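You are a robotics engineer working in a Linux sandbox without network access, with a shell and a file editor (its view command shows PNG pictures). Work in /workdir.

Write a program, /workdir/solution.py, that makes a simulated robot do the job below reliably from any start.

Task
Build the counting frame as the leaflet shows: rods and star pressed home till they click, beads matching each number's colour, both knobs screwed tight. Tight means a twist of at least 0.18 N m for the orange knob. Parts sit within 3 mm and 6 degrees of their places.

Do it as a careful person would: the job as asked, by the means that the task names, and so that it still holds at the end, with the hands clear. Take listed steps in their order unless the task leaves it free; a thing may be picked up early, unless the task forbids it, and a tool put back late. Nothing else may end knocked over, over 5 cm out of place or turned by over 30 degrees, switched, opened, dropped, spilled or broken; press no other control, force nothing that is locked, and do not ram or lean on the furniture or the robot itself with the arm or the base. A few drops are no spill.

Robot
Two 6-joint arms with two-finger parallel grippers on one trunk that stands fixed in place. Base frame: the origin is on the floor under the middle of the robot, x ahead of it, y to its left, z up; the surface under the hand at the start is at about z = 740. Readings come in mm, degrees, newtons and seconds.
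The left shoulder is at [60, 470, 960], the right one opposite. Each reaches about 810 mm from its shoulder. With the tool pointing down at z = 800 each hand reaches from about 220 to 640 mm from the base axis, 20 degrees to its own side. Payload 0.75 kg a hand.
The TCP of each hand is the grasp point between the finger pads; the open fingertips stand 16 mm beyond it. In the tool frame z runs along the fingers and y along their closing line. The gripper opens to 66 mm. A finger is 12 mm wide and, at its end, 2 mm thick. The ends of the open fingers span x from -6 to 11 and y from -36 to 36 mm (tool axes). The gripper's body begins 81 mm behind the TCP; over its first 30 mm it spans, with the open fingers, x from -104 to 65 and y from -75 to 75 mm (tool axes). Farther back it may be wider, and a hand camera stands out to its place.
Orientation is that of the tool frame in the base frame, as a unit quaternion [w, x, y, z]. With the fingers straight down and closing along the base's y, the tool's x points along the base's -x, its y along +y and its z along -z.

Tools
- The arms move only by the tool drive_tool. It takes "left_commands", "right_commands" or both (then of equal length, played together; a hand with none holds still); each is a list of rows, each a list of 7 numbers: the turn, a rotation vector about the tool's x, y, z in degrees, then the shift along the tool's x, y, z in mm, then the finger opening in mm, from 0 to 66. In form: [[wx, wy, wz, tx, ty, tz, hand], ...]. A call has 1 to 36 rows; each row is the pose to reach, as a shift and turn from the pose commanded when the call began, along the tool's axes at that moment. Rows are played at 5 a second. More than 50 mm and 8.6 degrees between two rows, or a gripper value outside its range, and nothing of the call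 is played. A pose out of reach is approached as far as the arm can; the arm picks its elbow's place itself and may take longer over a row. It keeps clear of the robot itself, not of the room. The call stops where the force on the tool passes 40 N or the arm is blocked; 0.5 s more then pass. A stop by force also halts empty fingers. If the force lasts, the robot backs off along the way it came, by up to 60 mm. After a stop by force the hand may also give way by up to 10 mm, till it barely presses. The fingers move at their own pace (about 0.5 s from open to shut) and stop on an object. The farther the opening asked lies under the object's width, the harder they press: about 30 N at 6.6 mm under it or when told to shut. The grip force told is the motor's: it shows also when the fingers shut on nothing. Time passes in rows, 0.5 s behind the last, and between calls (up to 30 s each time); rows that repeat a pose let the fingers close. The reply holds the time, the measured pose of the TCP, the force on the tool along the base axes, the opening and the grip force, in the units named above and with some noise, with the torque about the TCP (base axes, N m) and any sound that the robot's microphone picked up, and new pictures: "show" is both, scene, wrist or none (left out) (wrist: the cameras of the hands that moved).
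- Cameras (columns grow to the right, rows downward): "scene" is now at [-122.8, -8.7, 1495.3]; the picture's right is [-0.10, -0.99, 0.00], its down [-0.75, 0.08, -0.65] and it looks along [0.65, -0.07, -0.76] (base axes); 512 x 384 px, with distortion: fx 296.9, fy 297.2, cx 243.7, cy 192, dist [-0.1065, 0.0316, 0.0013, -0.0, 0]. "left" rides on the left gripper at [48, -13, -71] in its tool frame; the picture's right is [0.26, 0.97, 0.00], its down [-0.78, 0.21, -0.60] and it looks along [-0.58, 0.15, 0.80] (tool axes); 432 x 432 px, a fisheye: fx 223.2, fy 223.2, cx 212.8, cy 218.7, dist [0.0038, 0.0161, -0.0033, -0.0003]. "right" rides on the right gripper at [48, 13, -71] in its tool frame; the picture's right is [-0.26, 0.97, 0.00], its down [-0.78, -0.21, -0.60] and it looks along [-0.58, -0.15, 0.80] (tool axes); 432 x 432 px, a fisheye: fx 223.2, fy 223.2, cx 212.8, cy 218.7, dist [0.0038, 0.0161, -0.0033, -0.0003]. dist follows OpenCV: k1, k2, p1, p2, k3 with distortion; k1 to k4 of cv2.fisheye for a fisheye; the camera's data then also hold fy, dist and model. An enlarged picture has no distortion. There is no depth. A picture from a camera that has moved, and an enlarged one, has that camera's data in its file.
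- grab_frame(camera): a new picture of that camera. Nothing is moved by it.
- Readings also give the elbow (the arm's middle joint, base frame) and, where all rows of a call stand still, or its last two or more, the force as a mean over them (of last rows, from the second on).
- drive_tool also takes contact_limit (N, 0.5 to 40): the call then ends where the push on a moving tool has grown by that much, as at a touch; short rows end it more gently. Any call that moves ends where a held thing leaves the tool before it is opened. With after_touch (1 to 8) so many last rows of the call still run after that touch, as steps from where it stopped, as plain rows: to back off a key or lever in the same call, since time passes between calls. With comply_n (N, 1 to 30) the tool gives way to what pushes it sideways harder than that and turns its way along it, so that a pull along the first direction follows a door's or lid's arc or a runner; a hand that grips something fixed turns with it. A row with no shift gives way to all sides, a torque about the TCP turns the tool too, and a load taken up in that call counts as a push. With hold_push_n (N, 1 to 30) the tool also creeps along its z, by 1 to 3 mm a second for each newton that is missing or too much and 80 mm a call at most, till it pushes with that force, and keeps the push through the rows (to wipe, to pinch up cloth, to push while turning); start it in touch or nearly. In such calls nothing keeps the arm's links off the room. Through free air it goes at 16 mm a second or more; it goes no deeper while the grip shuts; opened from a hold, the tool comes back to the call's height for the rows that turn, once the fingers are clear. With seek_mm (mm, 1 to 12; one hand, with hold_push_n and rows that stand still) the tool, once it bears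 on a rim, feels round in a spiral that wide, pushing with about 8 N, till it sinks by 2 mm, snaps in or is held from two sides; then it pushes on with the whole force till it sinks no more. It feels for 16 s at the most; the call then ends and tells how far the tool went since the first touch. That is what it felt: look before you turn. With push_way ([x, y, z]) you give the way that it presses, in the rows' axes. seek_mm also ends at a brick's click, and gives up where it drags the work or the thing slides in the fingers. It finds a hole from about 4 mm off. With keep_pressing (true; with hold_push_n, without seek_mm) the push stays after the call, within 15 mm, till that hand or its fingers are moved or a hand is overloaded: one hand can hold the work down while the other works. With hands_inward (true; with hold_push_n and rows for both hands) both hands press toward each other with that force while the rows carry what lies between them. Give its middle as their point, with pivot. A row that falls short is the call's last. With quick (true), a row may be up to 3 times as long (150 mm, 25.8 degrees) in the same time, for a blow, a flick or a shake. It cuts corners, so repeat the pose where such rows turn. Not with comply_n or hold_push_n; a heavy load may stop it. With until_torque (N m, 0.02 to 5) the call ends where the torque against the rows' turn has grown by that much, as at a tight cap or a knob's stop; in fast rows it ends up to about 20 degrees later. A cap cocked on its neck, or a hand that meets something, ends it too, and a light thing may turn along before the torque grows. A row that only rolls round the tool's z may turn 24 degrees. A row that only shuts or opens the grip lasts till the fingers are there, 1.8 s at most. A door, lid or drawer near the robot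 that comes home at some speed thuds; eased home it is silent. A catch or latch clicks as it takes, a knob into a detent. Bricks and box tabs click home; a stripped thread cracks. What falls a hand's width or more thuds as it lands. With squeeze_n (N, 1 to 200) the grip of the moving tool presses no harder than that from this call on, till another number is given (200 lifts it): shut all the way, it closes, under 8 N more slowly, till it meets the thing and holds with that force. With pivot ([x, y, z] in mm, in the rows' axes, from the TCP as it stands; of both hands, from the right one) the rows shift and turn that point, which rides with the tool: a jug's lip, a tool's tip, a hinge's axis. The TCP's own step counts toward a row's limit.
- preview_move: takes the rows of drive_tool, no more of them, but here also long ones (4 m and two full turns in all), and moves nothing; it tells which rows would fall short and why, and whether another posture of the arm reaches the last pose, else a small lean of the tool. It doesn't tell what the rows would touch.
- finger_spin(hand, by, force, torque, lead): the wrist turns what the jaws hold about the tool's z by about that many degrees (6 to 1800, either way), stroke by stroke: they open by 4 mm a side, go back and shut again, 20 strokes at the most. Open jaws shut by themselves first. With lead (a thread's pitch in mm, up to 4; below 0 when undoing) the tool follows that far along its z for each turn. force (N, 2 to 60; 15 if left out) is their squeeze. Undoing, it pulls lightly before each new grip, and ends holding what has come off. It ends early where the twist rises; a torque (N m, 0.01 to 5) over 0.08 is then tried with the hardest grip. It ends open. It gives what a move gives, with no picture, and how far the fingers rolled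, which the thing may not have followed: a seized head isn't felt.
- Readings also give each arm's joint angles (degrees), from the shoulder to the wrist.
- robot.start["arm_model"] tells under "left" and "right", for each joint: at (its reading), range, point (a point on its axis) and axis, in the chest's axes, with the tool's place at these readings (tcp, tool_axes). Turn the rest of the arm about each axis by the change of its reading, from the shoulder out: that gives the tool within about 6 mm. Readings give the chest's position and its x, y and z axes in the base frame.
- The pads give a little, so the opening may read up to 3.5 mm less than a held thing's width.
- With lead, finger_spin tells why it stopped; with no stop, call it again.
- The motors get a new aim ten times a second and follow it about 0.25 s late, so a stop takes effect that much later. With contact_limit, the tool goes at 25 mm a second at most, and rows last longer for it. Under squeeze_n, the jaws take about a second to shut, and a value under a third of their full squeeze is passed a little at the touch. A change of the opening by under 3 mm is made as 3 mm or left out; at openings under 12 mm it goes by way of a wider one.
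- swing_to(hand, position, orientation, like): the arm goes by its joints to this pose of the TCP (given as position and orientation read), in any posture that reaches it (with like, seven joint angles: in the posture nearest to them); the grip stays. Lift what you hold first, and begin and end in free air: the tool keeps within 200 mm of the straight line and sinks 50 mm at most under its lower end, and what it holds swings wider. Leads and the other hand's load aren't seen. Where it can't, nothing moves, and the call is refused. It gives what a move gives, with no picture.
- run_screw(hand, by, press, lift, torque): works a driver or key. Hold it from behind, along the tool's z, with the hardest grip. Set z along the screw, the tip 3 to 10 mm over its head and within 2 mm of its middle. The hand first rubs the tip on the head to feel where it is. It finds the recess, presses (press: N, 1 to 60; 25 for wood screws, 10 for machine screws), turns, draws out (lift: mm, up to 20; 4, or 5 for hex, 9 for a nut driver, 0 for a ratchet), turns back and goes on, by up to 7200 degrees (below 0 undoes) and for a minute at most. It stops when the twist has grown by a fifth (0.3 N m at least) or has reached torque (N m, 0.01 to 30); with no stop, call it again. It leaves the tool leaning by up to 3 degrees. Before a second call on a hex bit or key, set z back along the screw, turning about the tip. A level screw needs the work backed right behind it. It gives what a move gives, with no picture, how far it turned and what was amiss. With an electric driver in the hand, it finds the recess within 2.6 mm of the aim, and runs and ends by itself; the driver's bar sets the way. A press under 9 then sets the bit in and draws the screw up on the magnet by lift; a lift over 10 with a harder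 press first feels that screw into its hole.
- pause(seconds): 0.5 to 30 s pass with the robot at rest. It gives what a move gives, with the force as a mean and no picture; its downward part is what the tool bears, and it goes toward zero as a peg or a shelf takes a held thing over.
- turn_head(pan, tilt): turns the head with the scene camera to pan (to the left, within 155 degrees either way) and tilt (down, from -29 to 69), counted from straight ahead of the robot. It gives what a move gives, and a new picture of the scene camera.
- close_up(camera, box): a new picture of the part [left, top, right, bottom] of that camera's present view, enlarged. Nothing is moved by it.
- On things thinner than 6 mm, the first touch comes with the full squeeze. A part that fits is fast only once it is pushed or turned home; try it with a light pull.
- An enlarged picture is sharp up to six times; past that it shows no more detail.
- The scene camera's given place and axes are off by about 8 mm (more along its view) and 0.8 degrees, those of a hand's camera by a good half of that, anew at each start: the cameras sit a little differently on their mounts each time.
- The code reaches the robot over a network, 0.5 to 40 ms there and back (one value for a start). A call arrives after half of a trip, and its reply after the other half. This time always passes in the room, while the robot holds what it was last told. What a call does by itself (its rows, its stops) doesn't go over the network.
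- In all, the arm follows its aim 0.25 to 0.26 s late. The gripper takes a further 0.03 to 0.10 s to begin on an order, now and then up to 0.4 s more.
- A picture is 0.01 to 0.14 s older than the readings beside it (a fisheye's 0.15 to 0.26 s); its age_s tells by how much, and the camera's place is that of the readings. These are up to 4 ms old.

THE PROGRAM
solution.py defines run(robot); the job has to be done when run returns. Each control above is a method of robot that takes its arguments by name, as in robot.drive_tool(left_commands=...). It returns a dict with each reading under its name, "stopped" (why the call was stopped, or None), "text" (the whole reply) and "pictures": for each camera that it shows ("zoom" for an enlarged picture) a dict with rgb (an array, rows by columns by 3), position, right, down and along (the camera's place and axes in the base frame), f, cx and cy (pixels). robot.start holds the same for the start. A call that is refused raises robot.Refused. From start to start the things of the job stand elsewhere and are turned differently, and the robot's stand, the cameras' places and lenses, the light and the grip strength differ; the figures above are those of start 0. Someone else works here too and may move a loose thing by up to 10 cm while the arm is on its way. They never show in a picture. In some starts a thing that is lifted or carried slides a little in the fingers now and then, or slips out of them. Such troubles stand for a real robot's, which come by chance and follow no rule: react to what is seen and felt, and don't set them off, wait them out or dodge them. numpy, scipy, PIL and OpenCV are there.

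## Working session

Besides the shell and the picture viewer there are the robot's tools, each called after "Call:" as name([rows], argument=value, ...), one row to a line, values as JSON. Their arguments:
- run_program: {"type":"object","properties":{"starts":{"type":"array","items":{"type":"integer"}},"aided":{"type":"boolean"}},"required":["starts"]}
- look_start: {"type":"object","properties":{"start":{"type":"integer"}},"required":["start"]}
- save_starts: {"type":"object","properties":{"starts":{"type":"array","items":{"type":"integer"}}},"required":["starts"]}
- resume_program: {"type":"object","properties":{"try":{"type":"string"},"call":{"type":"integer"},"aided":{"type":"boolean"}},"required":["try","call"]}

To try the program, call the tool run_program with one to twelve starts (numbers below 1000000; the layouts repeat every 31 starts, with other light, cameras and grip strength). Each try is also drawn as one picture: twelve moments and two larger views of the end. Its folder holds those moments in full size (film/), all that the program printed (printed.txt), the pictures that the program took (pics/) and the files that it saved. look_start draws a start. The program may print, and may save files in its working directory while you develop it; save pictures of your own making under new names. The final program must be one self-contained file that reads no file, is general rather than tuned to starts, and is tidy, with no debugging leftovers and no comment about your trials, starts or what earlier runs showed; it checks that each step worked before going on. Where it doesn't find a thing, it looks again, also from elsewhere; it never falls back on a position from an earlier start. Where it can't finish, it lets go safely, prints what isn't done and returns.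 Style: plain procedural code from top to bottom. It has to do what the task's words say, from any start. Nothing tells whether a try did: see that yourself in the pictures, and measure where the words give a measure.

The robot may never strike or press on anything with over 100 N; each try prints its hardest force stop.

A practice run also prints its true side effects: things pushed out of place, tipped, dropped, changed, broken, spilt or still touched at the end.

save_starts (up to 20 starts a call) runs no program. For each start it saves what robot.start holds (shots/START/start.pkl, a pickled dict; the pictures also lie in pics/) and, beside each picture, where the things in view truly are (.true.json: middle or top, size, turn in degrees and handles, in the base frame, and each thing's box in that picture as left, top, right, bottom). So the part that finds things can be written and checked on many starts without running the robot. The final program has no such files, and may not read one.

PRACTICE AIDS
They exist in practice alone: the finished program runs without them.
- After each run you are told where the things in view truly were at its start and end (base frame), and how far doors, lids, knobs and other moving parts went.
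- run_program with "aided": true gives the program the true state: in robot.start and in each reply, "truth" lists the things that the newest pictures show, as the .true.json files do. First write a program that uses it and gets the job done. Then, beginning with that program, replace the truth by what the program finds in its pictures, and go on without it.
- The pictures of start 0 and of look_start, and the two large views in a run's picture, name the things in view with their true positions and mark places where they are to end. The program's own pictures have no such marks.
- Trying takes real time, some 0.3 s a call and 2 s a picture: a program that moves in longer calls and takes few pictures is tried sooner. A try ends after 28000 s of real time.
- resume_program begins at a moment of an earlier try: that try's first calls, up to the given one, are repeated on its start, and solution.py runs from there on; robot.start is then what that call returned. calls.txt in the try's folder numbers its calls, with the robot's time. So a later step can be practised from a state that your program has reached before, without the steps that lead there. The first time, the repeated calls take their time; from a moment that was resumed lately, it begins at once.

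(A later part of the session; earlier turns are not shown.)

```bash
cd /workdir; cat src/d_base.py src/e_calibration.py src/f_parts.py
```

```text
# ---------------------------------------------------------------- the base
# Its frame lies in the middle of its top, with x from digit 1 to digit 4 and y toward the back.

BASE_HEIGHT, BASE_HALF = 30.0, np.array([145.0, 60.0, 0.0])
COLOURS = ('purple', 'blue', 'red', 'green')
HOLES = np.array([[along, 18.0, 0.0] for along in (-75, -25, 25, 75)])
POSTS = np.array([[along, 18.0, 0.0] for along in (-122, 122)])
STUD_TOP = 117.0
DIGIT_STROKES = (
    [[(-7, 8.9), (0.4, 14.9), (0.3, -15)], [(-7, -15), (7.7, -15)]],
    [[(-8.2, 9.5), (-6.2, 12.6), (-3.4, 14.3), (0.2, 15), (3.8, 14), (7, 11.3), (8.3, 7.4), (8.1, 4.1), (6.5, 1.2),
      (-9.1, -15), (8.4, -15.1)]],
    [[(-7.2, 11.4), (-4.6, 13.9), (0, 15), (3.6, 14.2), (7, 11.6), (8.2, 6.9), (6.7, 3.8), (4.3, 1.7), (0.9, 0.5), (-2.1, 0.6)],
     [(0.4, 0.7), (4.4, -0.4), (7.8, -3.4), (8.8, -8.4), (6.9, -12), (3.9, -14.3), (-1.1, -15.2), (-5.1, -13.9), (-7.9, -11.3)]],
    [[(4.6, -14.9), (4.7, 14.8), (-10.4, -6.2), (9.9, -6.2)]])


def distance_to_segments(points, starts, ends):
    """The distance of each point from the nearest of these line segments."""
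    spans, offsets = ends - starts, points[..., None, :] - starts
    share = np.clip(np.sum(offsets * spans, -1) / np.maximum(np.sum(spans * spans, -1), 1e-9), 0, 1)
    return length(offsets - share[..., None] * spans).min(-1)


def stroke_outline(strokes, middle, radius=2.69):
    """The outline of a digit that is drawn with a round pen."""
    starts = np.array([[*point, 0.0] for stroke in strokes for point in stroke[:-1]]) + middle
    ends = np.array([[*point, 0.0] for stroke in strokes for point in stroke[1:]]) + middle
    pieces = [ring(corner, radius, 7) for corner in np.unique(np.vstack([starts, ends]), axis=0)]
    for start, end in [*zip(starts, ends), *zip(ends, starts)]:
        count, way = max(round(length(end - start) / 2.5), 1), unit(end - start)
        points = start + np.outer((np.arange(count) + 0.5) / count, end - start) + radius * np.cross(way, UP)
        pieces.append((points, np.tile(way, (count, 1))))
    points, tangents = map(np.vstack, zip(*pieces))
    outside = distance_to_segments(points + 0.8 * np.cross(tangents, UP), starts, ends) > radius + 0.79
    return points[outside], tangents[outside]


DIGITS = [(*stroke_outline(strokes, hole - [0, 50, 0]), colour) for strokes, hole, colour in zip(DIGIT_STROKES, HOLES, COLOURS)]
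DIGIT_MIDDLES = np.array([points.mean(0) for points, _, _ in DIGITS])
BASE_FACE = np.array([[along, across, 0.0] for along in (-88, 88) for across in (-52, 25)])


def base_shape(empty_holes):
    holes = [(*map(np.vstack, zip(*[ring(hole, 4.18) for hole in HOLES[empty_holes]])), 'hole')] if empty_holes else []
    return lambda eye: DIGITS + holes


def base_guesses(view, height):
    """Poses of the base at which patches of the digits' paints stand in a row, the best first."""
    spots = [patches(view, painted(view.image, colour), height, 40, 520) for colour in COLOURS]
    guesses = []
    for first, second in itertools.combinations(range(4), 2):
        model = DIGIT_MIDDLES[second] - DIGIT_MIDDLES[first]
        for one, other in itertools.product(spots[first], spots[second]):
            scale = length(other - one) / length(model)
            if not 0.75 < scale < 1.33:
                continue
            axes = turn(UP * (bearing(other - one) - bearing(model)))
            places = one + scale * (DIGIT_MIDDLES - DIGIT_MIDDLES[first]) @ axes.T
            misses = np.array([min(length(found - place), default=99) for found, place in zip(spots, places)])
            if np.sum(misses < 9) >= 3:
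                middle = view.pose[:3, 3] + (places.mean(0) - view.pose[:3, 3]) / scale
                guesses.append((np.minimum(misses, 9).sum(), frame(middle - axes @ DIGIT_MIDDLES.mean(0), axes)))
    return [pose for _, pose in sorted(guesses, key=lambda guess: guess[0])]


def base_in_view(job, view, expected=None):
    """The base as fitted in a view, or None. It is sought where expected, then by its digits."""
    shape, best = base_shape(job.empty_holes), None
    guesses = base_guesses(view, job.table + BASE_HEIGHT)[:4]
    for guess in guesses if expected is None else [expected] + guesses:
        part = fit([view], new_part(shape, guess, [10, 10, 10, 4, 4, 4]), (6, 4, 3, 2, 1, 1))
        if part.support > 0.45 and part.count > 70 and (best is None or part.count > best.count):
            best = part
            if part.support > 0.7:
                break
    return best


# ---------------------------------------------------------------- calibration
# Every view of the base tells where a camera truly was. From these follow the errors of the joints
# and of the cameras' mounts. A new placement begins whenever the base may have moved.

ARM_SPREAD = np.array([0.8] * 3 + [2.5] * 3 + [0.25] * 9 + [3.5, 3.5, 5.0, 0.3, 0.3, 0.3])
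SCENE_SPREAD = np.array([8.0, 8.0, 16.0, 0.8, 0.8, 0.8])


def add_sighting(job, view, base):
    doubt = np.linalg.inv(base.certainty + 1e-3 * np.eye(6)) + np.diag([0.2] * 3 + [0.04] * 3) ** 2
    if view.joints is not None:
        slack = 0.07 * jacobian(view.camera, view.joints, base.pose[:3, 3])
        doubt += slack @ slack.T
    job.sightings.append(Record(camera=view.camera, joints=view.joints, seen=inverse(view.pose) @ base.pose,
                                weight=np.linalg.inv(np.linalg.cholesky(doubt)), placement=len(job.placements) - 1))


def calibration_misfits(values, job):
    """How badly the sightings agree, given the cameras' errors, the table's height and the placements."""
    placements = np.array([frame([x, y, values[48] + BASE_HEIGHT], yaw=yaw) for x, y, yaw in values[49:].reshape(-1, 3)])
    misfits = []
    for camera, error in zip((job.left, job.right, job.scene), np.split(values[:48], [21, 42])):
        own = [sighting for sighting in job.sightings if sighting.camera is camera]
        if not own:
            continue
        if camera is job.scene:
            eyes = camera.given @ stepped(np.eye(4), error)
        else:
            joints = np.array([sighting.joints for sighting in own])
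            eyes = forward(camera, joints + joint_errors(joints, error)) @ stepped(camera.mount, error[15:])
        steps = step_between(placements[[sighting.placement for sighting in own]], eyes @ np.array([sighting.seen for sighting in own]))
        misfits.append(np.einsum('nij,nj->ni', np.array([sighting.weight for sighting in own]), steps))
    prior = np.r_[values[:48] / np.r_[ARM_SPREAD, ARM_SPREAD, SCENE_SPREAD], (values[48] - TABLE) / 1.0]
    return np.r_[np.vstack(misfits).ravel(), prior]


def calibrate(job):
    """Fits the errors to all sightings, and tells how many times its expected size the misfit is."""
    values = np.r_[job.left.error, job.right.error, job.scene.error, job.table, np.ravel(job.placements)]
    result = least_squares(calibration_misfits, values, args=(job,), method='lm', ftol=1e-5)
    values = result.x
    job.left.error, job.right.error, job.scene.error = np.split(values[:48], [21, 42])
    job.table, job.placements = values[48], list(values[49:].reshape(-1, 3))
    x, y, yaw = job.placements[-1]
    job.base = frame([x, y, job.table + BASE_HEIGHT], yaw=yaw)
    for arm in (job.left, job.right):
        arm.tool = true_tool(arm, arm.joints)
    return np.sqrt(np.sum(result.fun ** 2) / (6 * len(job.sightings)))


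def viewing_pose(arm, target, distance, swivel=0.0, tilt=20.0, roll=0.0):
    """A pose from which the hand's camera sees the target past its fingertips, or None."""
    heading = bearing(target - arm.shoulder) + swivel * arm.sign
    for more in range(0, 25, 3):
        axes = tool_axes(heading, tilt + more, roll * arm.sign)
        pose = frame(target - axes @ (unit([-0.15, 0.04 * arm.sign, 1]) * distance + arm.mount[:3, 3]), axes)
        pose[2, 3] = max(pose[2, 3], TABLE + 210)
        if room_in_joints(arm, pose) > 4:
            return pose
    return None


def base_from_head(job):
    """Finds the base with the head's camera. Gives the close view and the fit, or None."""
    regions = [[[x, y + across, job.table] for x in (near, near + 330) for across in (-220, 220)]
               for near, y in ((370, 0), (190, 0), (300, -200), (300, 200))]
    for region in ([carry(job.base, BASE_FACE * 1.3)] if job.base is not None else []) + regions:
        base = base_in_view(job, look(job, job.scene, region))
        if base and base.pose[0, 3] < 700:
            view = look(job, job.scene, carry(base.pose, BASE_FACE), 8)
            base = base_in_view(job, view, base.pose)
            if base:
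                return view, base
    return None


def add_placement(job, view, base):
    job.placements.append(np.array([*base.pose[:2, 3], yaw_of(base.pose)]))
    job.base = frame([*base.pose[:2, 3], job.table + BASE_HEIGHT], yaw=yaw_of(base.pose))
    add_sighting(job, view, base)


def sight_base(job, arm, stations):
    """Views the base from these stations of a hand's camera, and tells how many showed it."""
    face, count = carry(job.base, BASE_FACE), 0
    for station in stations:
        pose = viewing_pose(arm, face.mean(0), *station)
        if pose is None:
            continue
        swing(arm, pose)
        view = look(job, arm, face, 12 if arm.error.any() else 45)
        base = base_in_view(job, view)
        if base:
            add_sighting(job, view, base)
            count += 1
    return count


def learn_errors(job):
    """Calibrates both arms and all cameras on the base where it stands."""
    stations = ((330, 0, 15, 0), (320, 40, 25, 75), (470, 25, 35, -60), (480, -10, 35, 40), (330, -45, 25, -75), (300, -15, 5, 60))
    for _ in range(3):
        job.sightings, job.placements = [], []
        found = base_from_head(job)
        if found is None:
            continue
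        add_placement(job, *found)
        counts = []
        for arm in (job.left, job.right):
            counts.append(sight_base(job, arm, stations))
            swing(arm, parked(arm))
        if min(counts) >= 4 and calibrate(job) < 2.5:
            return
        job.left.error, job.right.error, job.scene.error, job.table = np.zeros(21), np.zeros(21), np.zeros(6), TABLE
    raise Stuck('the base is not seen well enough to calibrate the cameras on it')


def new_job(robot):
    """Parks the arms, so that the head's camera sees the whole table, and sets up the records."""
    job = Record(robot=robot, left=new_arm(robot, 'left'), right=new_arm(robot, 'right'), table=TABLE, base=None,
                 empty_holes=[0, 1, 2, 3], loose=[], built=[], rims=np.zeros((0, 4)), holder=np.zeros((0, 4)))
    for arm in (job.left, job.right):
        swing(arm, parked(arm))
    picture = robot.turn_head(pan=0, tilt=50)['pictures']['scene']
    job.scene = Record(side='scene', lens=picture, given=picture_pose(picture), error=np.zeros(6), balance=None)
    return job


# ---------------------------------------------------------------- the loose parts
# The frame of each lies in its middle, with z along its hole or length. The rail's x runs along it,
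# and the star's x toward one of its points.

HEIGHTS = {'rod': 126.0, 'rail': 12.0, 'knob': 24.0, 'star': 13.0, **dict.fromkeys(COLOURS, 18.0)}
RADII = {'rod': 4.0, 'rail': 14.0, 'knob': 14.0, 'star': 26.0, **dict.fromkeys(COLOURS, 15.0)}
PAINT_OF = {'knob': 'orange', 'star': 'yellow', **{colour: colour for colour in COLOURS}}
TRAY_FLOOR, HOLDER_FLOOR, HOLDER_TOP = 5.0, 9.0, 35.0
RAIL_HALF, PEG_HEIGHT = 135.0, 9.0
RAIL_HOLES = np.array([[along, 0.0, 6.0] for along in (-122, -75, -25, 25, 75, 122)])


def rounded_rim(radius, height, rim):
    angles = np.radians([0, 22.5, 45, 67.5, 90])
    return list(zip(radius - rim + rim * np.cos(angles), height + np.sign(height) * rim * (np.sin(angles) - 1)))


def star_point(angle):
    corners = np.vstack([ring(level(angle) * 23, 3, 24)[0], level(angle + 36) * 14, level(angle - 36) * 14, np.zeros(3)])
    return np.vstack([corners + UP * 6.5, corners - UP * 6.5])


BODIES = {'knob': [lathe(rounded_rim(14, 12, 4) + [(14, -3.4)]), lathe([(8.7, -3.4), (8.7, -12)])],
          'star': [star_point(angle) for angle in range(0, 360, 72)],
          'post': [lathe([(9, -90), (9, -19.8), (8.2, -19)]), lathe([(4, -19), (4, -1.2), (2.8, 0)])],
          'rod': [lathe([(2.8, -63), (4, -61.8), (4, 61.8), (2.8, 63)])],
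          **dict.fromkeys(COLOURS, [lathe(rounded_rim(15, 9, 3.2) + rounded_rim(15, -9, 3.2))])}


def rail_shape(eye):
    corners = np.array([[RAIL_HALF * x, 14.0 * y, 6.0] for x, y in ((-1, -1), (1, -1), (1, 1), (-1, 1), (-1, -1))])
    sides = [(np.linspace(start, end, count + 2)[1:-1], np.tile(unit(end - start), (count, 1)))
             for start, end, count in zip(corners, corners[1:], (40, 8, 40, 8))]
    holes = [ring(hole, 4.45) for hole in RAIL_HOLES]
    return [(*map(np.vstack, zip(*holes)), 'hole'), (*map(np.vstack, zip(*sides)), 'wood')]


def rod_shape(eye):
    """The flanks of a rod, and the rims of its ends, more closely set."""
    points, tangents = silhouette(BODIES['rod'], eye, 0.6)
    kept = (np.abs(tangents[:, 2]) < 0.9) | (np.arange(len(points)) % 4 == 0)
    return [(points[kept], tangents[kept], 'wood')]


def post_shape(eye):
    """The outline of a post with its stud; its frame lies in the stud's tip."""
    points, tangents = silhouette(BODIES['post'], eye, 1.0)
    stud, shaft = points[:, 2] > -17, (points[:, 2] < -17) & (points[:, 2] > -85) & (np.arange(len(points)) % 2 == 0)
    return [(points[stud], tangents[stud], 'steel'), (points[shaft], tangents[shaft], 'wood')]


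def shape_of(kind):
    if kind in PAINT_OF:
        return lambda eye: [(*silhouette(BODIES[kind], eye, 1.5), PAINT_OF[kind])]
    return {'rail': rail_shape, 'rod': rod_shape, 'post': post_shape}[kind]


def fitted(views, kind, pose, spread, reaches=(4.0, 2.5, 1.5, 1.0), pivot=0.0, heights=(-np.inf, np.inf)):
    """A part fitted to views. Its spread holds for the point at the pivot's height, and only what lies between the heights shows."""
    def shape(eye):
        outlines = shape_of(kind)(eye + UP * pivot)
        showing = [(points[:, 2] > heights[0]) & (points[:, 2] < heights[1]) for points, _, _ in outlines]
        return [(points[kept] - UP * pivot, tangents[kept], edge) for (points, tangents, edge), kept in zip(outlines, showing)]

    part = fit(views, new_part(shape, pose @ frame(UP * pivot), spread), reaches)
    part.kind, part.pose = kind, part.pose @ frame(-UP * pivot)
    return part


def best_of(parts):
    return max(parts, key=lambda part: part.support, default=None)


def lying(position, heading):
    """The pose of a thing that lies on its side, with its z along the heading."""
    return frame(position, turn(UP * heading) @ turn([0, 90, 0]))


def painted_parts(job, view, kind):
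    """The beads of one colour, the knobs or the star that a view shows, upright or fallen over."""
    parts, floor = [], job.table + TRAY_FLOOR
    for place in patches(view, painted(view.image, PAINT_OF[kind]), floor + HEIGHTS[kind] / 2, 250, 2200):
        part = best_of(fitted([view], kind, frame(place, yaw=yaw), [6, 6, 3, 2, 2, 20 if kind == 'star' else 0.1])
                       for yaw in ((0, 18, 36, 54) if kind == 'star' else (0,)))
        if part.support < 0.8 and kind != 'star':
            place = on_level(view, project(view, place), floor + RADII[kind] - 2)[0]
            poses = [lying(place, heading) for heading in range(0, 360 if kind == 'knob' else 180, 30)]
            poses += [frame(place, turn([180, 0, 0]))] * (kind == 'knob')
            fallen = best_of(fitted([view], kind, pose, [6, 6, 3, 4, 4, 15]) for pose in poses)
            part = fallen if fallen.support > max(part.support + 0.15, 0.75) else part
        if part.support > 0.45:
            parts.append(part)
    return parts


def rod_tint(view):
    """How much greener than the wood round it each pixel is, as the rods' paler wood is."""
    image = cv2.GaussianBlur(view.image, (0, 0), 1.0)
    tint = image @ np.float32([-0.53, 1.0, -0.47]) / (image.sum(-1) + 30) * 1000
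    woody = (image[..., 2] < 0.85 * image[..., 0]) & (image[..., 2] > 0.45 * image[..., 0]) & (image[..., 0] > 60) & (tint < 25)
    around = cv2.medianBlur(np.clip(np.where(woody, tint, 0) * 4 + 128, 0, 255).astype(np.uint8), 31) / np.float32(4) - 32
    return np.clip(tint - around, -2, 6) * woody, woody


def rod_likeness(view, tint, woody, axis, height):
    """How much each pixel looks like the middle of a rod with this axis, at about this height."""
    pixels = np.moveaxis(np.indices(woody.shape)[::-1], 0, -1)
    places = on_level(view, pixels, height).reshape(*woody.shape, 3)
    along = unit(project(view, places + axis) - pixels)
    across = along[..., ::-1] * [1, -1]
    slopes = np.stack([cv2.Sobel(view.image, cv2.CV_32F, 1 - way, way) / 8 for way in (0, 1)], -1)
    edge = np.clip(length(np.sum(slopes * across[:, :, None], -1)) - length(np.sum(slopes * along[:, :, None], -1)), 0, 6).astype(np.float32)
    half = across * (RADII['rod'] * view.focal / length(places - view.pose[:3, 3]))[..., None]
    return (np.minimum(sample(edge, pixels + half), sample(edge, pixels - half)) * woody + tint).astype(np.float32)


def rods_along(view, likeness, axis, height, seen):
    """Rods with this axis whose upper end is at this height and shows for the length seen."""
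    ends = on_level(view, np.argwhere(likeness > 3)[:, ::-1], height)[:30000]
    if not len(ends):
        return []
    inside, beyond = (sample(likeness, project(view, ends[:, None] + np.outer(steps, axis)))
                      for steps in (-np.arange(1, seen, 3), np.arange(6, 24, 3)))
    scores = inside.mean(1) + 0.4 * (inside[:, :6].mean(1) - beyond.mean(1) - np.quantile(inside, 0.5, 1))
    rods = []
    while len(rods) < 6 and scores.max() > 3.0:
        end = ends[scores.argmax()]
        rods.append((scores.max(), end - axis * HEIGHTS['rod'] / 2))
        column = project(view, end + np.outer([100, -120], axis))
        scores[distance_to_segments(project(view, ends), column[:1], column[1:]) < 8 * view.focal / length(end - view.pose[:3, 3])] = 0
    return rods


def standing_rods(job, view):
    """The rods that stand upright in the holder."""
    top = job.table + HOLDER_FLOOR + HEIGHTS['rod']
    likeness = rod_likeness(view, *rod_tint(view), UP, top - 50)
    rods = []
    for score, middle in rods_along(view, likeness, UP, top, 95):
        rods.append(fitted([view], 'rod', frame(middle), [4, 4, 0.5, 1, 1, 0.1], (2, 1.5), 60.0, (-35, 70)))
        rods[-1].support *= min(score / 8, 1.0)
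    return [rod for rod in rods if rod.support > 0.35 and rod.pose[0, 3] > 330]


def rails_in_view(job, view):
    """The rail as found by the row of its holes."""
    grey, height = view.image.sum(-1), job.table + 22
    size = int(14 * view.focal / length(on_level(view, view.centre, height)[0] - view.pose[:3, 3])) | 1
    around = cv2.morphologyEx(grey, cv2.MORPH_CLOSE, cv2.getStructuringElement(cv2.MORPH_ELLIPSE, (size, size)))
    dark = (grey < 0.6 * around) & (view.image[..., 0] >= view.image[..., 2]) & (around > 150)
    spots, guesses = patches(view, dark, height, 10, 90), []
    for one, other in itertools.permutations(spots[:80], 2):
        if abs(length(other - one) - 50) < 5:
            places = (one + other) / 2 + np.outer(RAIL_HOLES[:, 0] / 50, other - one)
            misses = length(places[:, None] - spots).min(1)
            if np.sum(misses < 5 + np.abs(RAIL_HOLES[:, 0]) / 30) >= 4:
                guesses.append((np.minimum(misses, 9).sum(), frame((one + other) / 2 - UP * 6, yaw=bearing(other - one))))
    rail = best_of(fitted([view], 'rail', pose @ frame([0, 0, 6], turn([roll, 0, 0])) @ frame([0, 0, -6]), [10, 10, 10, 12, 12, 4], (6, 4, 3, 2, 1.5))
                   for _, pose in sorted(guesses, key=lambda guess: guess[0])[:4] for roll in (-25, 0, 25))
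    return [rail] if rail and rail.support > 0.4 else []


def parts_in_view(job, view, kind):
    if kind in PAINT_OF:
        return painted_parts(job, view, kind)
    return rails_in_view(job, view) if kind == 'rail' else standing_rods(job, view)
```

```bash
cd /workdir; cat src/g_survey.py src/h_hand.py src/h_search.py src/i_drag.py
```

```text
# ---------------------------------------------------------------- what lies on the table
# Obstacles are rows of balls: x, y, z and radius.

TILES = ((545, 0), (545, -340), (545, 340), (330, -230), (330, 230))
PLATFORM_EDGE, PLATFORM_TOP, LEAFLET_EDGE, TRAY_DEPTH = 180.0, 835.0, 715.0, 312.0


def balls(points, radius):
    points = np.reshape(points, (-1, 3))
    return np.c_[points, np.full(len(points), radius)]


def grid(*ticks):
    return np.array(list(itertools.product(*ticks)), float)


def balls_of(kind):
    if kind == 'rod':
        return balls(grid([0], [0], np.linspace(-59, 59, 21)), 4.0)
    if kind == 'rail':
        return balls(np.vstack([grid(np.linspace(-129, 129, 31), [-8, 8], [0]), UP * 9]), 6.2)
    half = HEIGHTS[kind] / 2 - 3
    return balls([ring(UP * height, RADII[kind] - 3, 14)[0] for height in (-half, 0, half)], 3.2)


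BALLS = {kind: balls_of(kind) for kind in HEIGHTS}
BLOCK_BALLS = balls(grid(np.linspace(-138, 138, 24), np.linspace(-53, 53, 10), [-7]), 7.5)
POST_BALLS = np.vstack([balls(grid([0], [0], np.arange(5, 92, 7)), 9.5), balls(grid([0], [0], np.arange(95, 114, 6)), 4.5)])
SHOULDER_BALLS = balls([ring([60, side, height], 75, 20)[0] for side in (470, -470) for height in range(850, 1000, 25)], 15.0)


def placed(pose, cloud):
    return np.c_[carry(pose, cloud[:, :3]), cloud[:, 3]]


def obstacles(job, without=None):
    """All that a hand has to keep clear of, but for one part or one post, given by its number."""
    clouds = [SHOULDER_BALLS, job.rims, job.holder, placed(job.base, BLOCK_BALLS)]
    clouds += [placed(job.base @ frame(post), POST_BALLS) for number, post in enumerate(POSTS) if number is not without]
    clouds += [placed(job.base @ part.pose, BALLS[part.kind]) for part in job.built if part is not without]
    clouds += [placed(part.pose, BALLS[part.kind]) for part in job.loose if part is not without]
    return np.vstack(clouds)


def tray_rims(job, views):
    """The rims of the white trays, from the near part of the table as seen from above."""
    cell = 4.0
    xs, ys = np.arange(230, 600, cell), np.arange(-620, 620, cell)
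    places = grid(xs, ys, [job.table + 17]).reshape(len(xs), len(ys), 3)
    white = np.zeros(places.shape[:2], np.uint8)
    for view in views:
        colours = sample(view.image, project(view, places))
        white |= in_picture(view, project(view, places)) & (colours[..., 2] > 0.8 * colours[..., 0]) & (colours.min(-1) > 75)
    rims = [np.zeros((0, 4))]
    for contour in cv2.findContours(cv2.morphologyEx(white, cv2.MORPH_OPEN, np.ones((3, 3))), cv2.RETR_EXTERNAL, cv2.CHAIN_APPROX_SIMPLE)[0]:
        corners = cv2.boxPoints(cv2.minAreaRect(contour))[:, ::-1] * cell + [xs[0], ys[0]]
        one, other = np.c_[corners[np.argsort(corners[:, 0])[:2]], np.full(2, job.table + 11)]
        if cv2.contourArea(contour) * cell ** 2 > 8000 and 150 < length(other - one) < 320:
            across = unit(other - one)
            back = np.cross(across, UP) * np.sign(across[1])
            corners = np.array([one, other, other, one]) + 7 * np.outer([1, -1, -1, 1], across) + np.outer([9, 9, TRAY_DEPTH, TRAY_DEPTH], back)
            rims += [balls(np.linspace(start, end, 32), 7.0) for start, end in zip(corners, np.roll(corners, 1, 0))]
    return np.vstack(rims)


def on_the_frame(job, view, part):
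    """Whether what looks like a part is rather something of the frame itself."""
    x, y, _ = np.abs(carry(inverse(job.base), part.pose[:3, 3]))
    if part.kind == 'rail':
        return x < BASE_HALF[0] and y < 45
    columns = carry(job.base, np.vstack([POSTS, HOLES[[hole for hole in range(4) if hole not in job.empty_holes]]]))
    feet, tops = project(view, columns), project(view, columns + UP * STUD_TOP)
    spot = project(view, part.pose[:3, 3])
    gap = distance_to_segments(spot, feet, tops) * length(part.pose[:3, 3] - view.pose[:3, 3]) / view.focal
    flat = np.abs(carry(inverse(job.base), on_level(view, spot, job.base[2, 3]))[0])
    return gap < 16 or (part.kind == 'rod' and bool(np.all(flat[:2] < BASE_HALF[:2])))


def loose_in_view(job, view, kind):
    return [part for part in parts_in_view(job, view, kind) if part.pose[0, 3] < LEAFLET_EDGE + 10 and not on_the_frame(job, view, part)]


def note_holder(job):
    """Takes the holder to lie under the row of standing rods, once all four are seen."""
    rods = np.array([part.pose[:3, 3] for part in job.loose if part.kind == 'rod' and part.pose[2, 2] > 0.9])
    if len(rods) == 4:
        way = np.linalg.svd(rods - rods.mean(0))[2][0]
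        middle = np.append(rods.mean(0)[:2], job.table + HOLDER_TOP - 8)
        job.holder = balls(middle + grid(np.arange(-92, 93, 11.5), [-8, 8]) @ [way, np.cross(UP, way)], 8.5)


def survey(job):
    """Looks the whole table over with the head's camera and notes the loose parts and the trays."""
    views = [look(job, job.scene, grid([x - 175, x + 185], [y - 175, y + 175], [job.table, job.table + 60])) for x, y in TILES]
    job.rims, job.loose = tray_rims(job, views), []
    for kind, count in {'rod': 4, 'rail': 1, 'knob': 2, 'star': 1, 'purple': 1, 'blue': 2, 'red': 3, 'green': 4}.items():
        count -= sum(part.kind == kind for part in [*job.built, job.left.load, job.right.load] if part)
        found, kept = [part for view in views if count for part in loose_in_view(job, view, kind)], []
        for part in sorted(found, key=lambda part: -part.support * min(part.count, 40)):
            if all(length(part.pose[:3, 3] - other.pose[:3, 3]) > 20 for other in kept):
                kept.append(part)
        job.loose += kept[:count]
    note_holder(job)
    log('survey', [(p.kind, *p.pose[:3, 3].round().astype(int).tolist(), round(p.pose[2, 2].item(), 1), round(float(p.support), 2)) for p in job.loose])


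# ---------------------------------------------------------------- moving among things

FINGER_BOXES = np.array([[[-7, 0, 4], [9, 4, 16]], [[-11, 0, -20], [13, 9, 4]], [[-18, 0, -48], [18, 16, -20]], [[-26, 0, -81], [26, 25, -48]]], float)
BODY_BOXES = np.array([[[34, -26, -100], [63, 26, -58]], [[-45, -75, -112], [65, 75, -81]], [[-104, -30, -140], [-45, 30, -88]],
                       [[-55, -55, -260], [65, 55, -112]]], float)
CORNERS = grid([0, 1], [0, 1], [0, 1])


def hand_boxes(opening, load=None):
    """The hand and what it holds, as the low and high corners of boxes in the tool's frame."""
    finger = FINGER_BOXES + [0, opening / 2, 0]
    boxes = [finger, np.sort(finger * [1, -1, 1], 1), BODY_BOXES]
    if load:
        cloud = placed(load.grip, BALLS[load.kind][::2])
        boxes.append(np.stack([cloud[:, :3] - cloud[:, 3:], cloud[:, :3] + cloud[:, 3:]], 1))
    return np.vstack(boxes)


def clearance(pose, boxes, cloud):
    """How far the hand at this pose stays from the obstacles and from the robot's platform."""
    local = carry(inverse(pose), cloud[:, :3])
    near = np.all((local > boxes[:, 0].min(0) - 40) & (local < boxes[:, 1].max(0) + 40), 1)
    outside = np.maximum(np.maximum(boxes[:, 0] - local[near, None], local[near, None] - boxes[:, 1]), 0)
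    corners = carry(pose, boxes[:, None, 0] + CORNERS * (boxes[:, None, 1] - boxes[:, None, 0]))
    platform = np.maximum(corners[..., 0] - PLATFORM_EDGE, corners[..., 2] - PLATFORM_TOP).min()
    return min(np.min(length(outside) - cloud[near, 3:], initial=30.0), platform)


def lowest(pose, boxes):
    return carry(pose, boxes[:, None, 0] + CORNERS * (boxes[:, None, 1] - boxes[:, None, 0]))[..., 2].min()


def raised(arm, pose, height):
    """The joints for this pose lifted to a height, and drawn in as far as the arm's reach asks."""
    inward = level(bearing(arm.shoulder - pose[:3, 3]))
    for back in range(0, 200, 15):
        joints = joints_for(arm, shifted(pose, UP * max(height - pose[2, 3], 0) + inward * back))
        if joints[2] > JOINT_RANGE[2, 0] or height <= pose[2, 3]:
            break
    return joints


def between(start, end, stride=3.5):
    count = int(np.max(np.abs(end - start) * [1, 1, 1, 0.6, 0.6, 0.5]) / stride) + 1
    return list(np.linspace(start, end, count + 1)[1:])


def travel(job, arm, goal, opening=None):
    """Goes to a pose in free air by the lowest way that is clear of everything."""
    cloud, boxes = obstacles(job), hand_boxes(arm.width if arm.load else max(arm.width, opening or 0), arm.load)

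    def tightness(start, end):
        postures = between(start, end, 1.5)
        rooms = [min(clearance(pose, boxes, cloud), lowest(pose, boxes) - job.table - 8) for pose in true_tool(arm, np.array(postures))]
        return np.sum(np.maximum(18 - np.array(rooms), 0) ** 2) + 100 * max(-4 - min(map(room_of, postures)), 0)

    ways = []
    for height in np.arange(min(arm.tool[2, 3], goal[2, 3]), job.table + 380, 25):
        stops = [arm.joints, raised(arm, arm.tool, height), raised(arm, goal, height), joints_for(arm, goal)]
        costs = [tightness(start, end) for start, end in zip(stops, stops[1:])]
        ways.append((sum(costs), height, stops))
        if costs[1] < 10:
            break
    stops = min(ways, key=lambda way: way[:2])[2]
    log('   way', [(int(c), int(h)) for c, h, _ in ways])
    follow(arm, [joints for start, end in zip(stops, stops[1:]) if np.abs(end - start).max() > 0.05 for joints in between(start, end)] or stops[-1:], opening)


def retire(job, arm):
    """Takes a hand out of the other's way and out of the head's view. A load is kept low and crosswise."""
    if arm.tool[1, 3] * arm.sign < 380 or arm.tool[0, 3] > 300:
        pose = frame([270, arm.sign * 430, TABLE + 210], tool_axes(90 * np.sign(-arm.joints[5]))) if arm.load else parked(arm)
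        travel(job, arm, pose)
        swing(arm, pose)


def make_way(job, arm):
    retire(job, job.right if arm is job.left else job.left)


def nearest_arm(job, place):
    return min(job.left, job.right, key=lambda arm: length(place[:2] - arm.shoulder[:2]))


def lift(arm, rise, speed=10.0):
    follow(arm, [raised(arm, arm.tool, arm.tool[2, 3] + height) for height in np.linspace(0, rise, int(rise / speed) + 2)[1:]])


def commanded(arm):
    return rest_command(arm, arm.joints) if arm.command is None else backward(arm, arm.command)


def press(arm, pose, point, force, rows=8):
    """Presses down with a point of the tool's frame, harder row by row, while the tool heads for the pose."""
    joints = joints_for(arm, pose)
    lead = np.degrees(jacobian(arm, joints, carry(pose, point))[2]) * -force / 1000 / STIFFNESS
    start, end = commanded(arm), rest_command(arm, joints) + lead + 0.5 * droop(arm, joints)[1] * np.eye(6)[1]
    return play(arm, [*np.linspace(start, end, rows + 1)[1:], end, end])


def come_down(arm, goal, point, correction, rise=10.0, speed=4.0):
    """Comes straight down to a pose, aiming beside it by a step about a point of the tool's frame. Gives the step that is missed."""
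    tip = frame(point)
    aim = shifted(stepped(goal @ tip, correction) @ inverse(tip), 1.2 * level(bearing(goal[:3, 3] - arm.shoulder)) - 0.8 * UP)
    line(arm, shifted(aim, UP * rise), aim, speed=speed)
    return step_between(arm.tool @ tip, goal @ tip) * [1, 1, 1, 0, 0, 1]


def settle(arm, goal, point, tolerance, span=0.0, rise=10.0):
    """Comes down to a pose till that is exact, and gives the correction for the joints' friction.
    The span is how far the held thing stands out from the point."""
    correction = np.zeros(6)
    for gain in (0.7, 0.5, 0.4, 0.4):
        miss = come_down(arm, goal, point, correction, rise, max(rise / 5, 4.0))
        log('   settle', miss)
        if miss[2] < -7:
            raise Mishap(f'the {arm.side} hand came down on something')
        correction, rise = correction + gain * np.clip(miss, -6, 6), 10.0
        if length(miss[:2]) + span * abs(np.radians(miss[5])) < tolerance and abs(miss[2]) < 2.0:
            break
    return correction


def set_grip(arm, opening):
    play(arm, [commanded(arm)] * 2, opening)


def let_go(arm, opening, rise=45.0):
    """Opens the fingers with the arm at ease, and lifts the hand off."""
    play(arm, [rest_command(arm, arm.joints)] * 2)
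    set_grip(arm, opening)
    arm.load = None
    if rise:
        lift(arm, rise)


def pinches(arm, place, tilt):
    """Tool axes with a level closing line and this tilt, from all sides that the arm may come from."""
    swivels = range(-150, 151, 15) if tilt == 0 else range(-90, 91, 15)
    return [tool_axes(bearing(place - arm.shoulder) + swivel, tilt) for swivel in swivels]


def ease(arm, poses):
    """A mark for how well the arm's joints manage these poses; it falls steeply near their limits."""
    joints = np.array([joints_for(arm, pose) for pose in poses])
    room = min(map(room_of, joints))
    return min(room, 12) / 4 + 3 * min(room - 2, 0) - np.abs(joints[:, 3]).max() / 50 - np.abs(joints[:, 5]).max() / 150


# ---------------------------------------------------------------- looking again

def hand_views(job, places):
    """Views of these places on the table from above, each by the nearer hand's camera."""
    for x, y in places:
        place = np.array([x, y, job.table])
        arm = nearest_arm(job, place)
        pose = None if arm.load else viewing_pose(arm, place, 340, 0, 5)
        if pose is not None:
            make_way(job, arm)
            travel(job, arm, pose, OPEN)
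            yield look(job, arm, place + grid([-140, 140], [-140, 140], [0]))


def find_base(job):
    """Notes where the base stands now. Where the head doesn't see it, the hands look for it."""
    retire(job, job.left)
    retire(job, job.right)
    found = base_from_head(job)
    if found is None:
        x, y = job.base[:2, 3]
        for view in hand_views(job, [(x, y), (x + 60, y - 60), (x + 60, y + 60), (x - 40, y - 100), (x - 40, y + 100)]):
            base = base_in_view(job, view, job.base)
            if base:
                found = view, base
                break
        retire(job, job.left)
        retire(job, job.right)
    if found is None:
        raise Stuck('the base is not to be seen')
    add_placement(job, *found)


def search(job, kind):
    """Looks for a part that the head doesn't see, with the hands' cameras."""
    for view in hand_views(job, [(x, side * y) for side in (1, -1) for x, y in ((230, 110), (420, 60), (280, 330), (540, 260), (540, 460))]):
        found = loose_in_view(job, view, kind)
        if found:
            job.loose.append(best_of(found))
            return


# ---------------------------------------------------------------- bringing the base within reach
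# The base is too far off for upright work and too heavy to lift. Drawn by a post, it follows like a trailer.

TRAILER, WORKING_PLACE = 225.0, 285 - 10j
PULLS = np.array([[post, heading, distance] for post in (0, 1) for heading in range(0, 360, 15) for distance in (20, 45, 80, 130, 190)], float)


def spots(states, points):
    """Where points of the base's top lie for states of x, y and yaw, as complex numbers."""
    return (states[..., 0] + 1j * states[..., 1])[..., None] + np.exp(1j * np.radians(states[..., 2:])) * (points[..., 0] + 1j * points[..., 1])


def pulled(states, pulls, share=1.0):
    """The states after pulls of post, heading and distance."""
    post = (POSTS[:, 0] + 1j * POSTS[:, 1])[pulls[..., 0].astype(int)]
    yaw, heading = np.radians(states[..., 2]), np.radians(pulls[..., 1])
    skew = wrap(yaw + np.angle(post) - heading, 2 * np.pi)
    turned = yaw + 2 * np.arctan(np.tan(skew / 2) * np.exp(-share * pulls[..., 2] / TRAILER)) - skew
    middle = states[..., 0] + 1j * states[..., 1] + share * pulls[..., 2] * np.exp(1j * heading) + post * (np.exp(1j * yaw) - np.exp(1j * turned))
    return np.stack([middle.real, middle.imag, np.degrees(turned)], -1)


def crowding(states, cloud):
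    """How far the base, with a margin round it, reaches into things or beyond the free part of the table."""
    local = (cloud[:, 0] + 1j * cloud[:, 1] - spots(states, np.zeros((1, 2)))) * np.exp(-1j * np.radians(states[..., 2:]))
    depth = np.minimum(BASE_HALF[0] - np.abs(local.real), BASE_HALF[1] - np.abs(local.imag)) + cloud[:, 3] + 12
    corners = spots(states, grid([-1, 1], [-1, 1]) * BASE_HALF[:2]).real
    return np.maximum.reduce([depth.max(-1, initial=0), 215 - corners.min(-1), corners.max(-1) - LEAFLET_EDGE])


def astray(states):
    """How far the base's ends are from standing across the table at the working place."""
    ends = spots(states, POSTS * [1, 0, 0]) - WORKING_PLACE
    return np.minimum(*(np.abs(ends - way * 1j * POSTS[:, 0]).max(-1) for way in (1, -1)))


def free_arms(job):
    return [arm for arm in (job.left, job.right) if not arm.load]


def plan_pull(job):
    """The first of the few pulls that best bring the base to the working place."""
    cloud = np.vstack([job.rims[::2], *(placed(part.pose, BALLS[part.kind])[::5] for part in job.loose)])
    states, firsts, costs, best = job.placements[-1][None], np.zeros(1, int), np.zeros(1), []
    cloud = cloud[(np.abs(cloud[:, 1]) < 420) & (cloud[:, 2] < job.table + BASE_HEIGHT + 10)]
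    for depth in range(5):
        before, pull = np.divmod(np.arange(len(states) * len(PULLS)), len(PULLS))
        after = pulled(states[before], PULLS[pull])
        hitch = np.stack([spots(state, POSTS[PULLS[pull, 0].astype(int), None])[:, 0] for state in (states[before], after)])
        reach = np.min([np.abs(hitch - complex(*arm.shoulder[:2])).max(0) for arm in free_arms(job)], 0)
        swung = np.abs(after[:, 2] - states[before, 2])
        cost = costs[before] + 14 + 0.03 * PULLS[pull, 2] + 0.15 * np.maximum(reach - 620, 0) + 0.3 * swung * (swung > 25)
        order = np.argsort(np.where((reach < 715) & (swung < 36), cost + astray(after), np.inf))[:1500]
        order = order[(reach[order] < 715) & (swung[order] < 36)]
        start = crowding(states, cloud)[before[order]]
        for share in (0.33, 0.67, 1.0):
            cost[order] += 1.5 * np.maximum(crowding(pulled(states[before[order]], PULLS[pull[order]], share), cloud) - start * (1 - share), 0)
        order = order[np.argsort(cost[order] + astray(after[order]))]
        order = order[np.sort(np.unique(np.round(after[order] / [20, 20, 8]), axis=0, return_index=True)[1])][:120]
        if not len(order):
            break
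        states, firsts, costs = after[order], (pull[order] if depth == 0 else firsts[before[order]]), cost[order]
        best += zip(costs + 3 * np.maximum(astray(states) - 12, 0), firsts)
    if not best:
        raise Stuck('neither post of the base is within reach')
    return PULLS[min(best)[1]]


def plan_post_grip(job, pull):
    """The arm and the poses at which it takes the post and lets it go."""
    number, way = int(pull[0]), level(pull[1]) * pull[2]
    post, cloud, plans = carry(job.base, POSTS[number]), obstacles(job, number), []
    own, swung = placed(frame(post), POST_BALLS), pulled(job.placements[-1], pull)[2] - job.placements[-1][2]
    for arm, tilt, height in itertools.product(free_arms(job), (0, 15, 30, 45), (35, 50, 65, 82)):
        if length(post[:2] - arm.shoulder[:2]) > 760:
            continue
        for axes in pinches(arm, post, tilt):
            start = frame(post + UP * height, axes)
            end = frame(start[:3, 3] + way, turn(UP * swung) @ axes)
            mark = ease(arm, [start, end, shifted(start, UP * (160 - height)), shifted(end, UP * (160 - height))])
            mark += 3 * abs(axes[:, 1] @ unit(way)) - height / 25
            if mark > max([plan[0] for plan in plans], default=-60):
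                room = min(clearance(start, hand_boxes(40), cloud), clearance(start, hand_boxes(40)[8:], own))
                plans.append((mark + 1.5 * min(room - 6, 0), arm, start, end))
    if not plans:
        raise Stuck('no hand can take the base by a post')
    return max(plans, key=lambda plan: plan[0])[1:]


def pull_base(job, pull):
    """Makes one pull, unless the post is no longer where it was seen."""
    arm, start, end = plan_post_grip(job, pull)
    make_way(job, arm)
    rise = job.base[2, 3] + 160 - start[2, 3]
    travel(job, arm, shifted(start, UP * rise), 40.0)
    tip = job.base @ frame(POSTS[int(pull[0])] + UP * STUD_TOP)
    post = fitted([look(job, arm, carry(tip, [[0, 0, 0], [0, 0, -50]]), 20)], 'post', tip, [5, 5, 1, 1, 1, 0.1], (7, 4, 2.5, 1.5, 1))
    log('post', arm.side, 'support', post.support, 'shift', post.pose[:3, 3] - tip[:3, 3], 'joints', arm.joints)
    if post.support < 0.3:
        return
    shift = (post.pose[:3, 3] - tip[:3, 3]) * [1, 1, 0]
    try:
        settle(arm, shifted(start, shift), np.zeros(3), 2.5, rise=rise)
        set_grip(arm, SHUT)
        log('grip', arm.width, arm.reply[arm.side + '_grasp_force'])
        if 12 < arm.width < 22:
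            line(arm, shifted(end, shift), speed=10.0)
            log('pulled', step_between(shifted(end, shift), arm.tool), arm.width, arm.force)
    except Mishap as mishap:
        log('MISHAP', mishap)
        pass
    let_go(arm, 40.0, rise)


def bring_base(job):
    """Draws the base till it stands across the table at the working place, within both arms' reach."""
    for _ in range(16):
        if astray(job.placements[-1]) < 24:
            return
        pull = plan_pull(job)
        log('state', job.placements[-1], 'pull', pull, 'expect', pulled(job.placements[-1], pull))
        pull_base(job, pull)
        find_base(job)
    if astray(job.placements[-1]) > 60:
        raise Stuck('the base could not be brought within reach')


def set_up_base(job):
    """Brings the base to the working place, and refines the calibration there."""
    bring_base(job)
    for arm in free_arms(job):
        sight_base(job, arm, ((300, 0, 15, 0), (300, 30, 20, 50), (300, -30, 20, -40)))
        swing(arm, parked(arm))
    log('calibration', calibrate(job), job.placements[-1], job.table)
```

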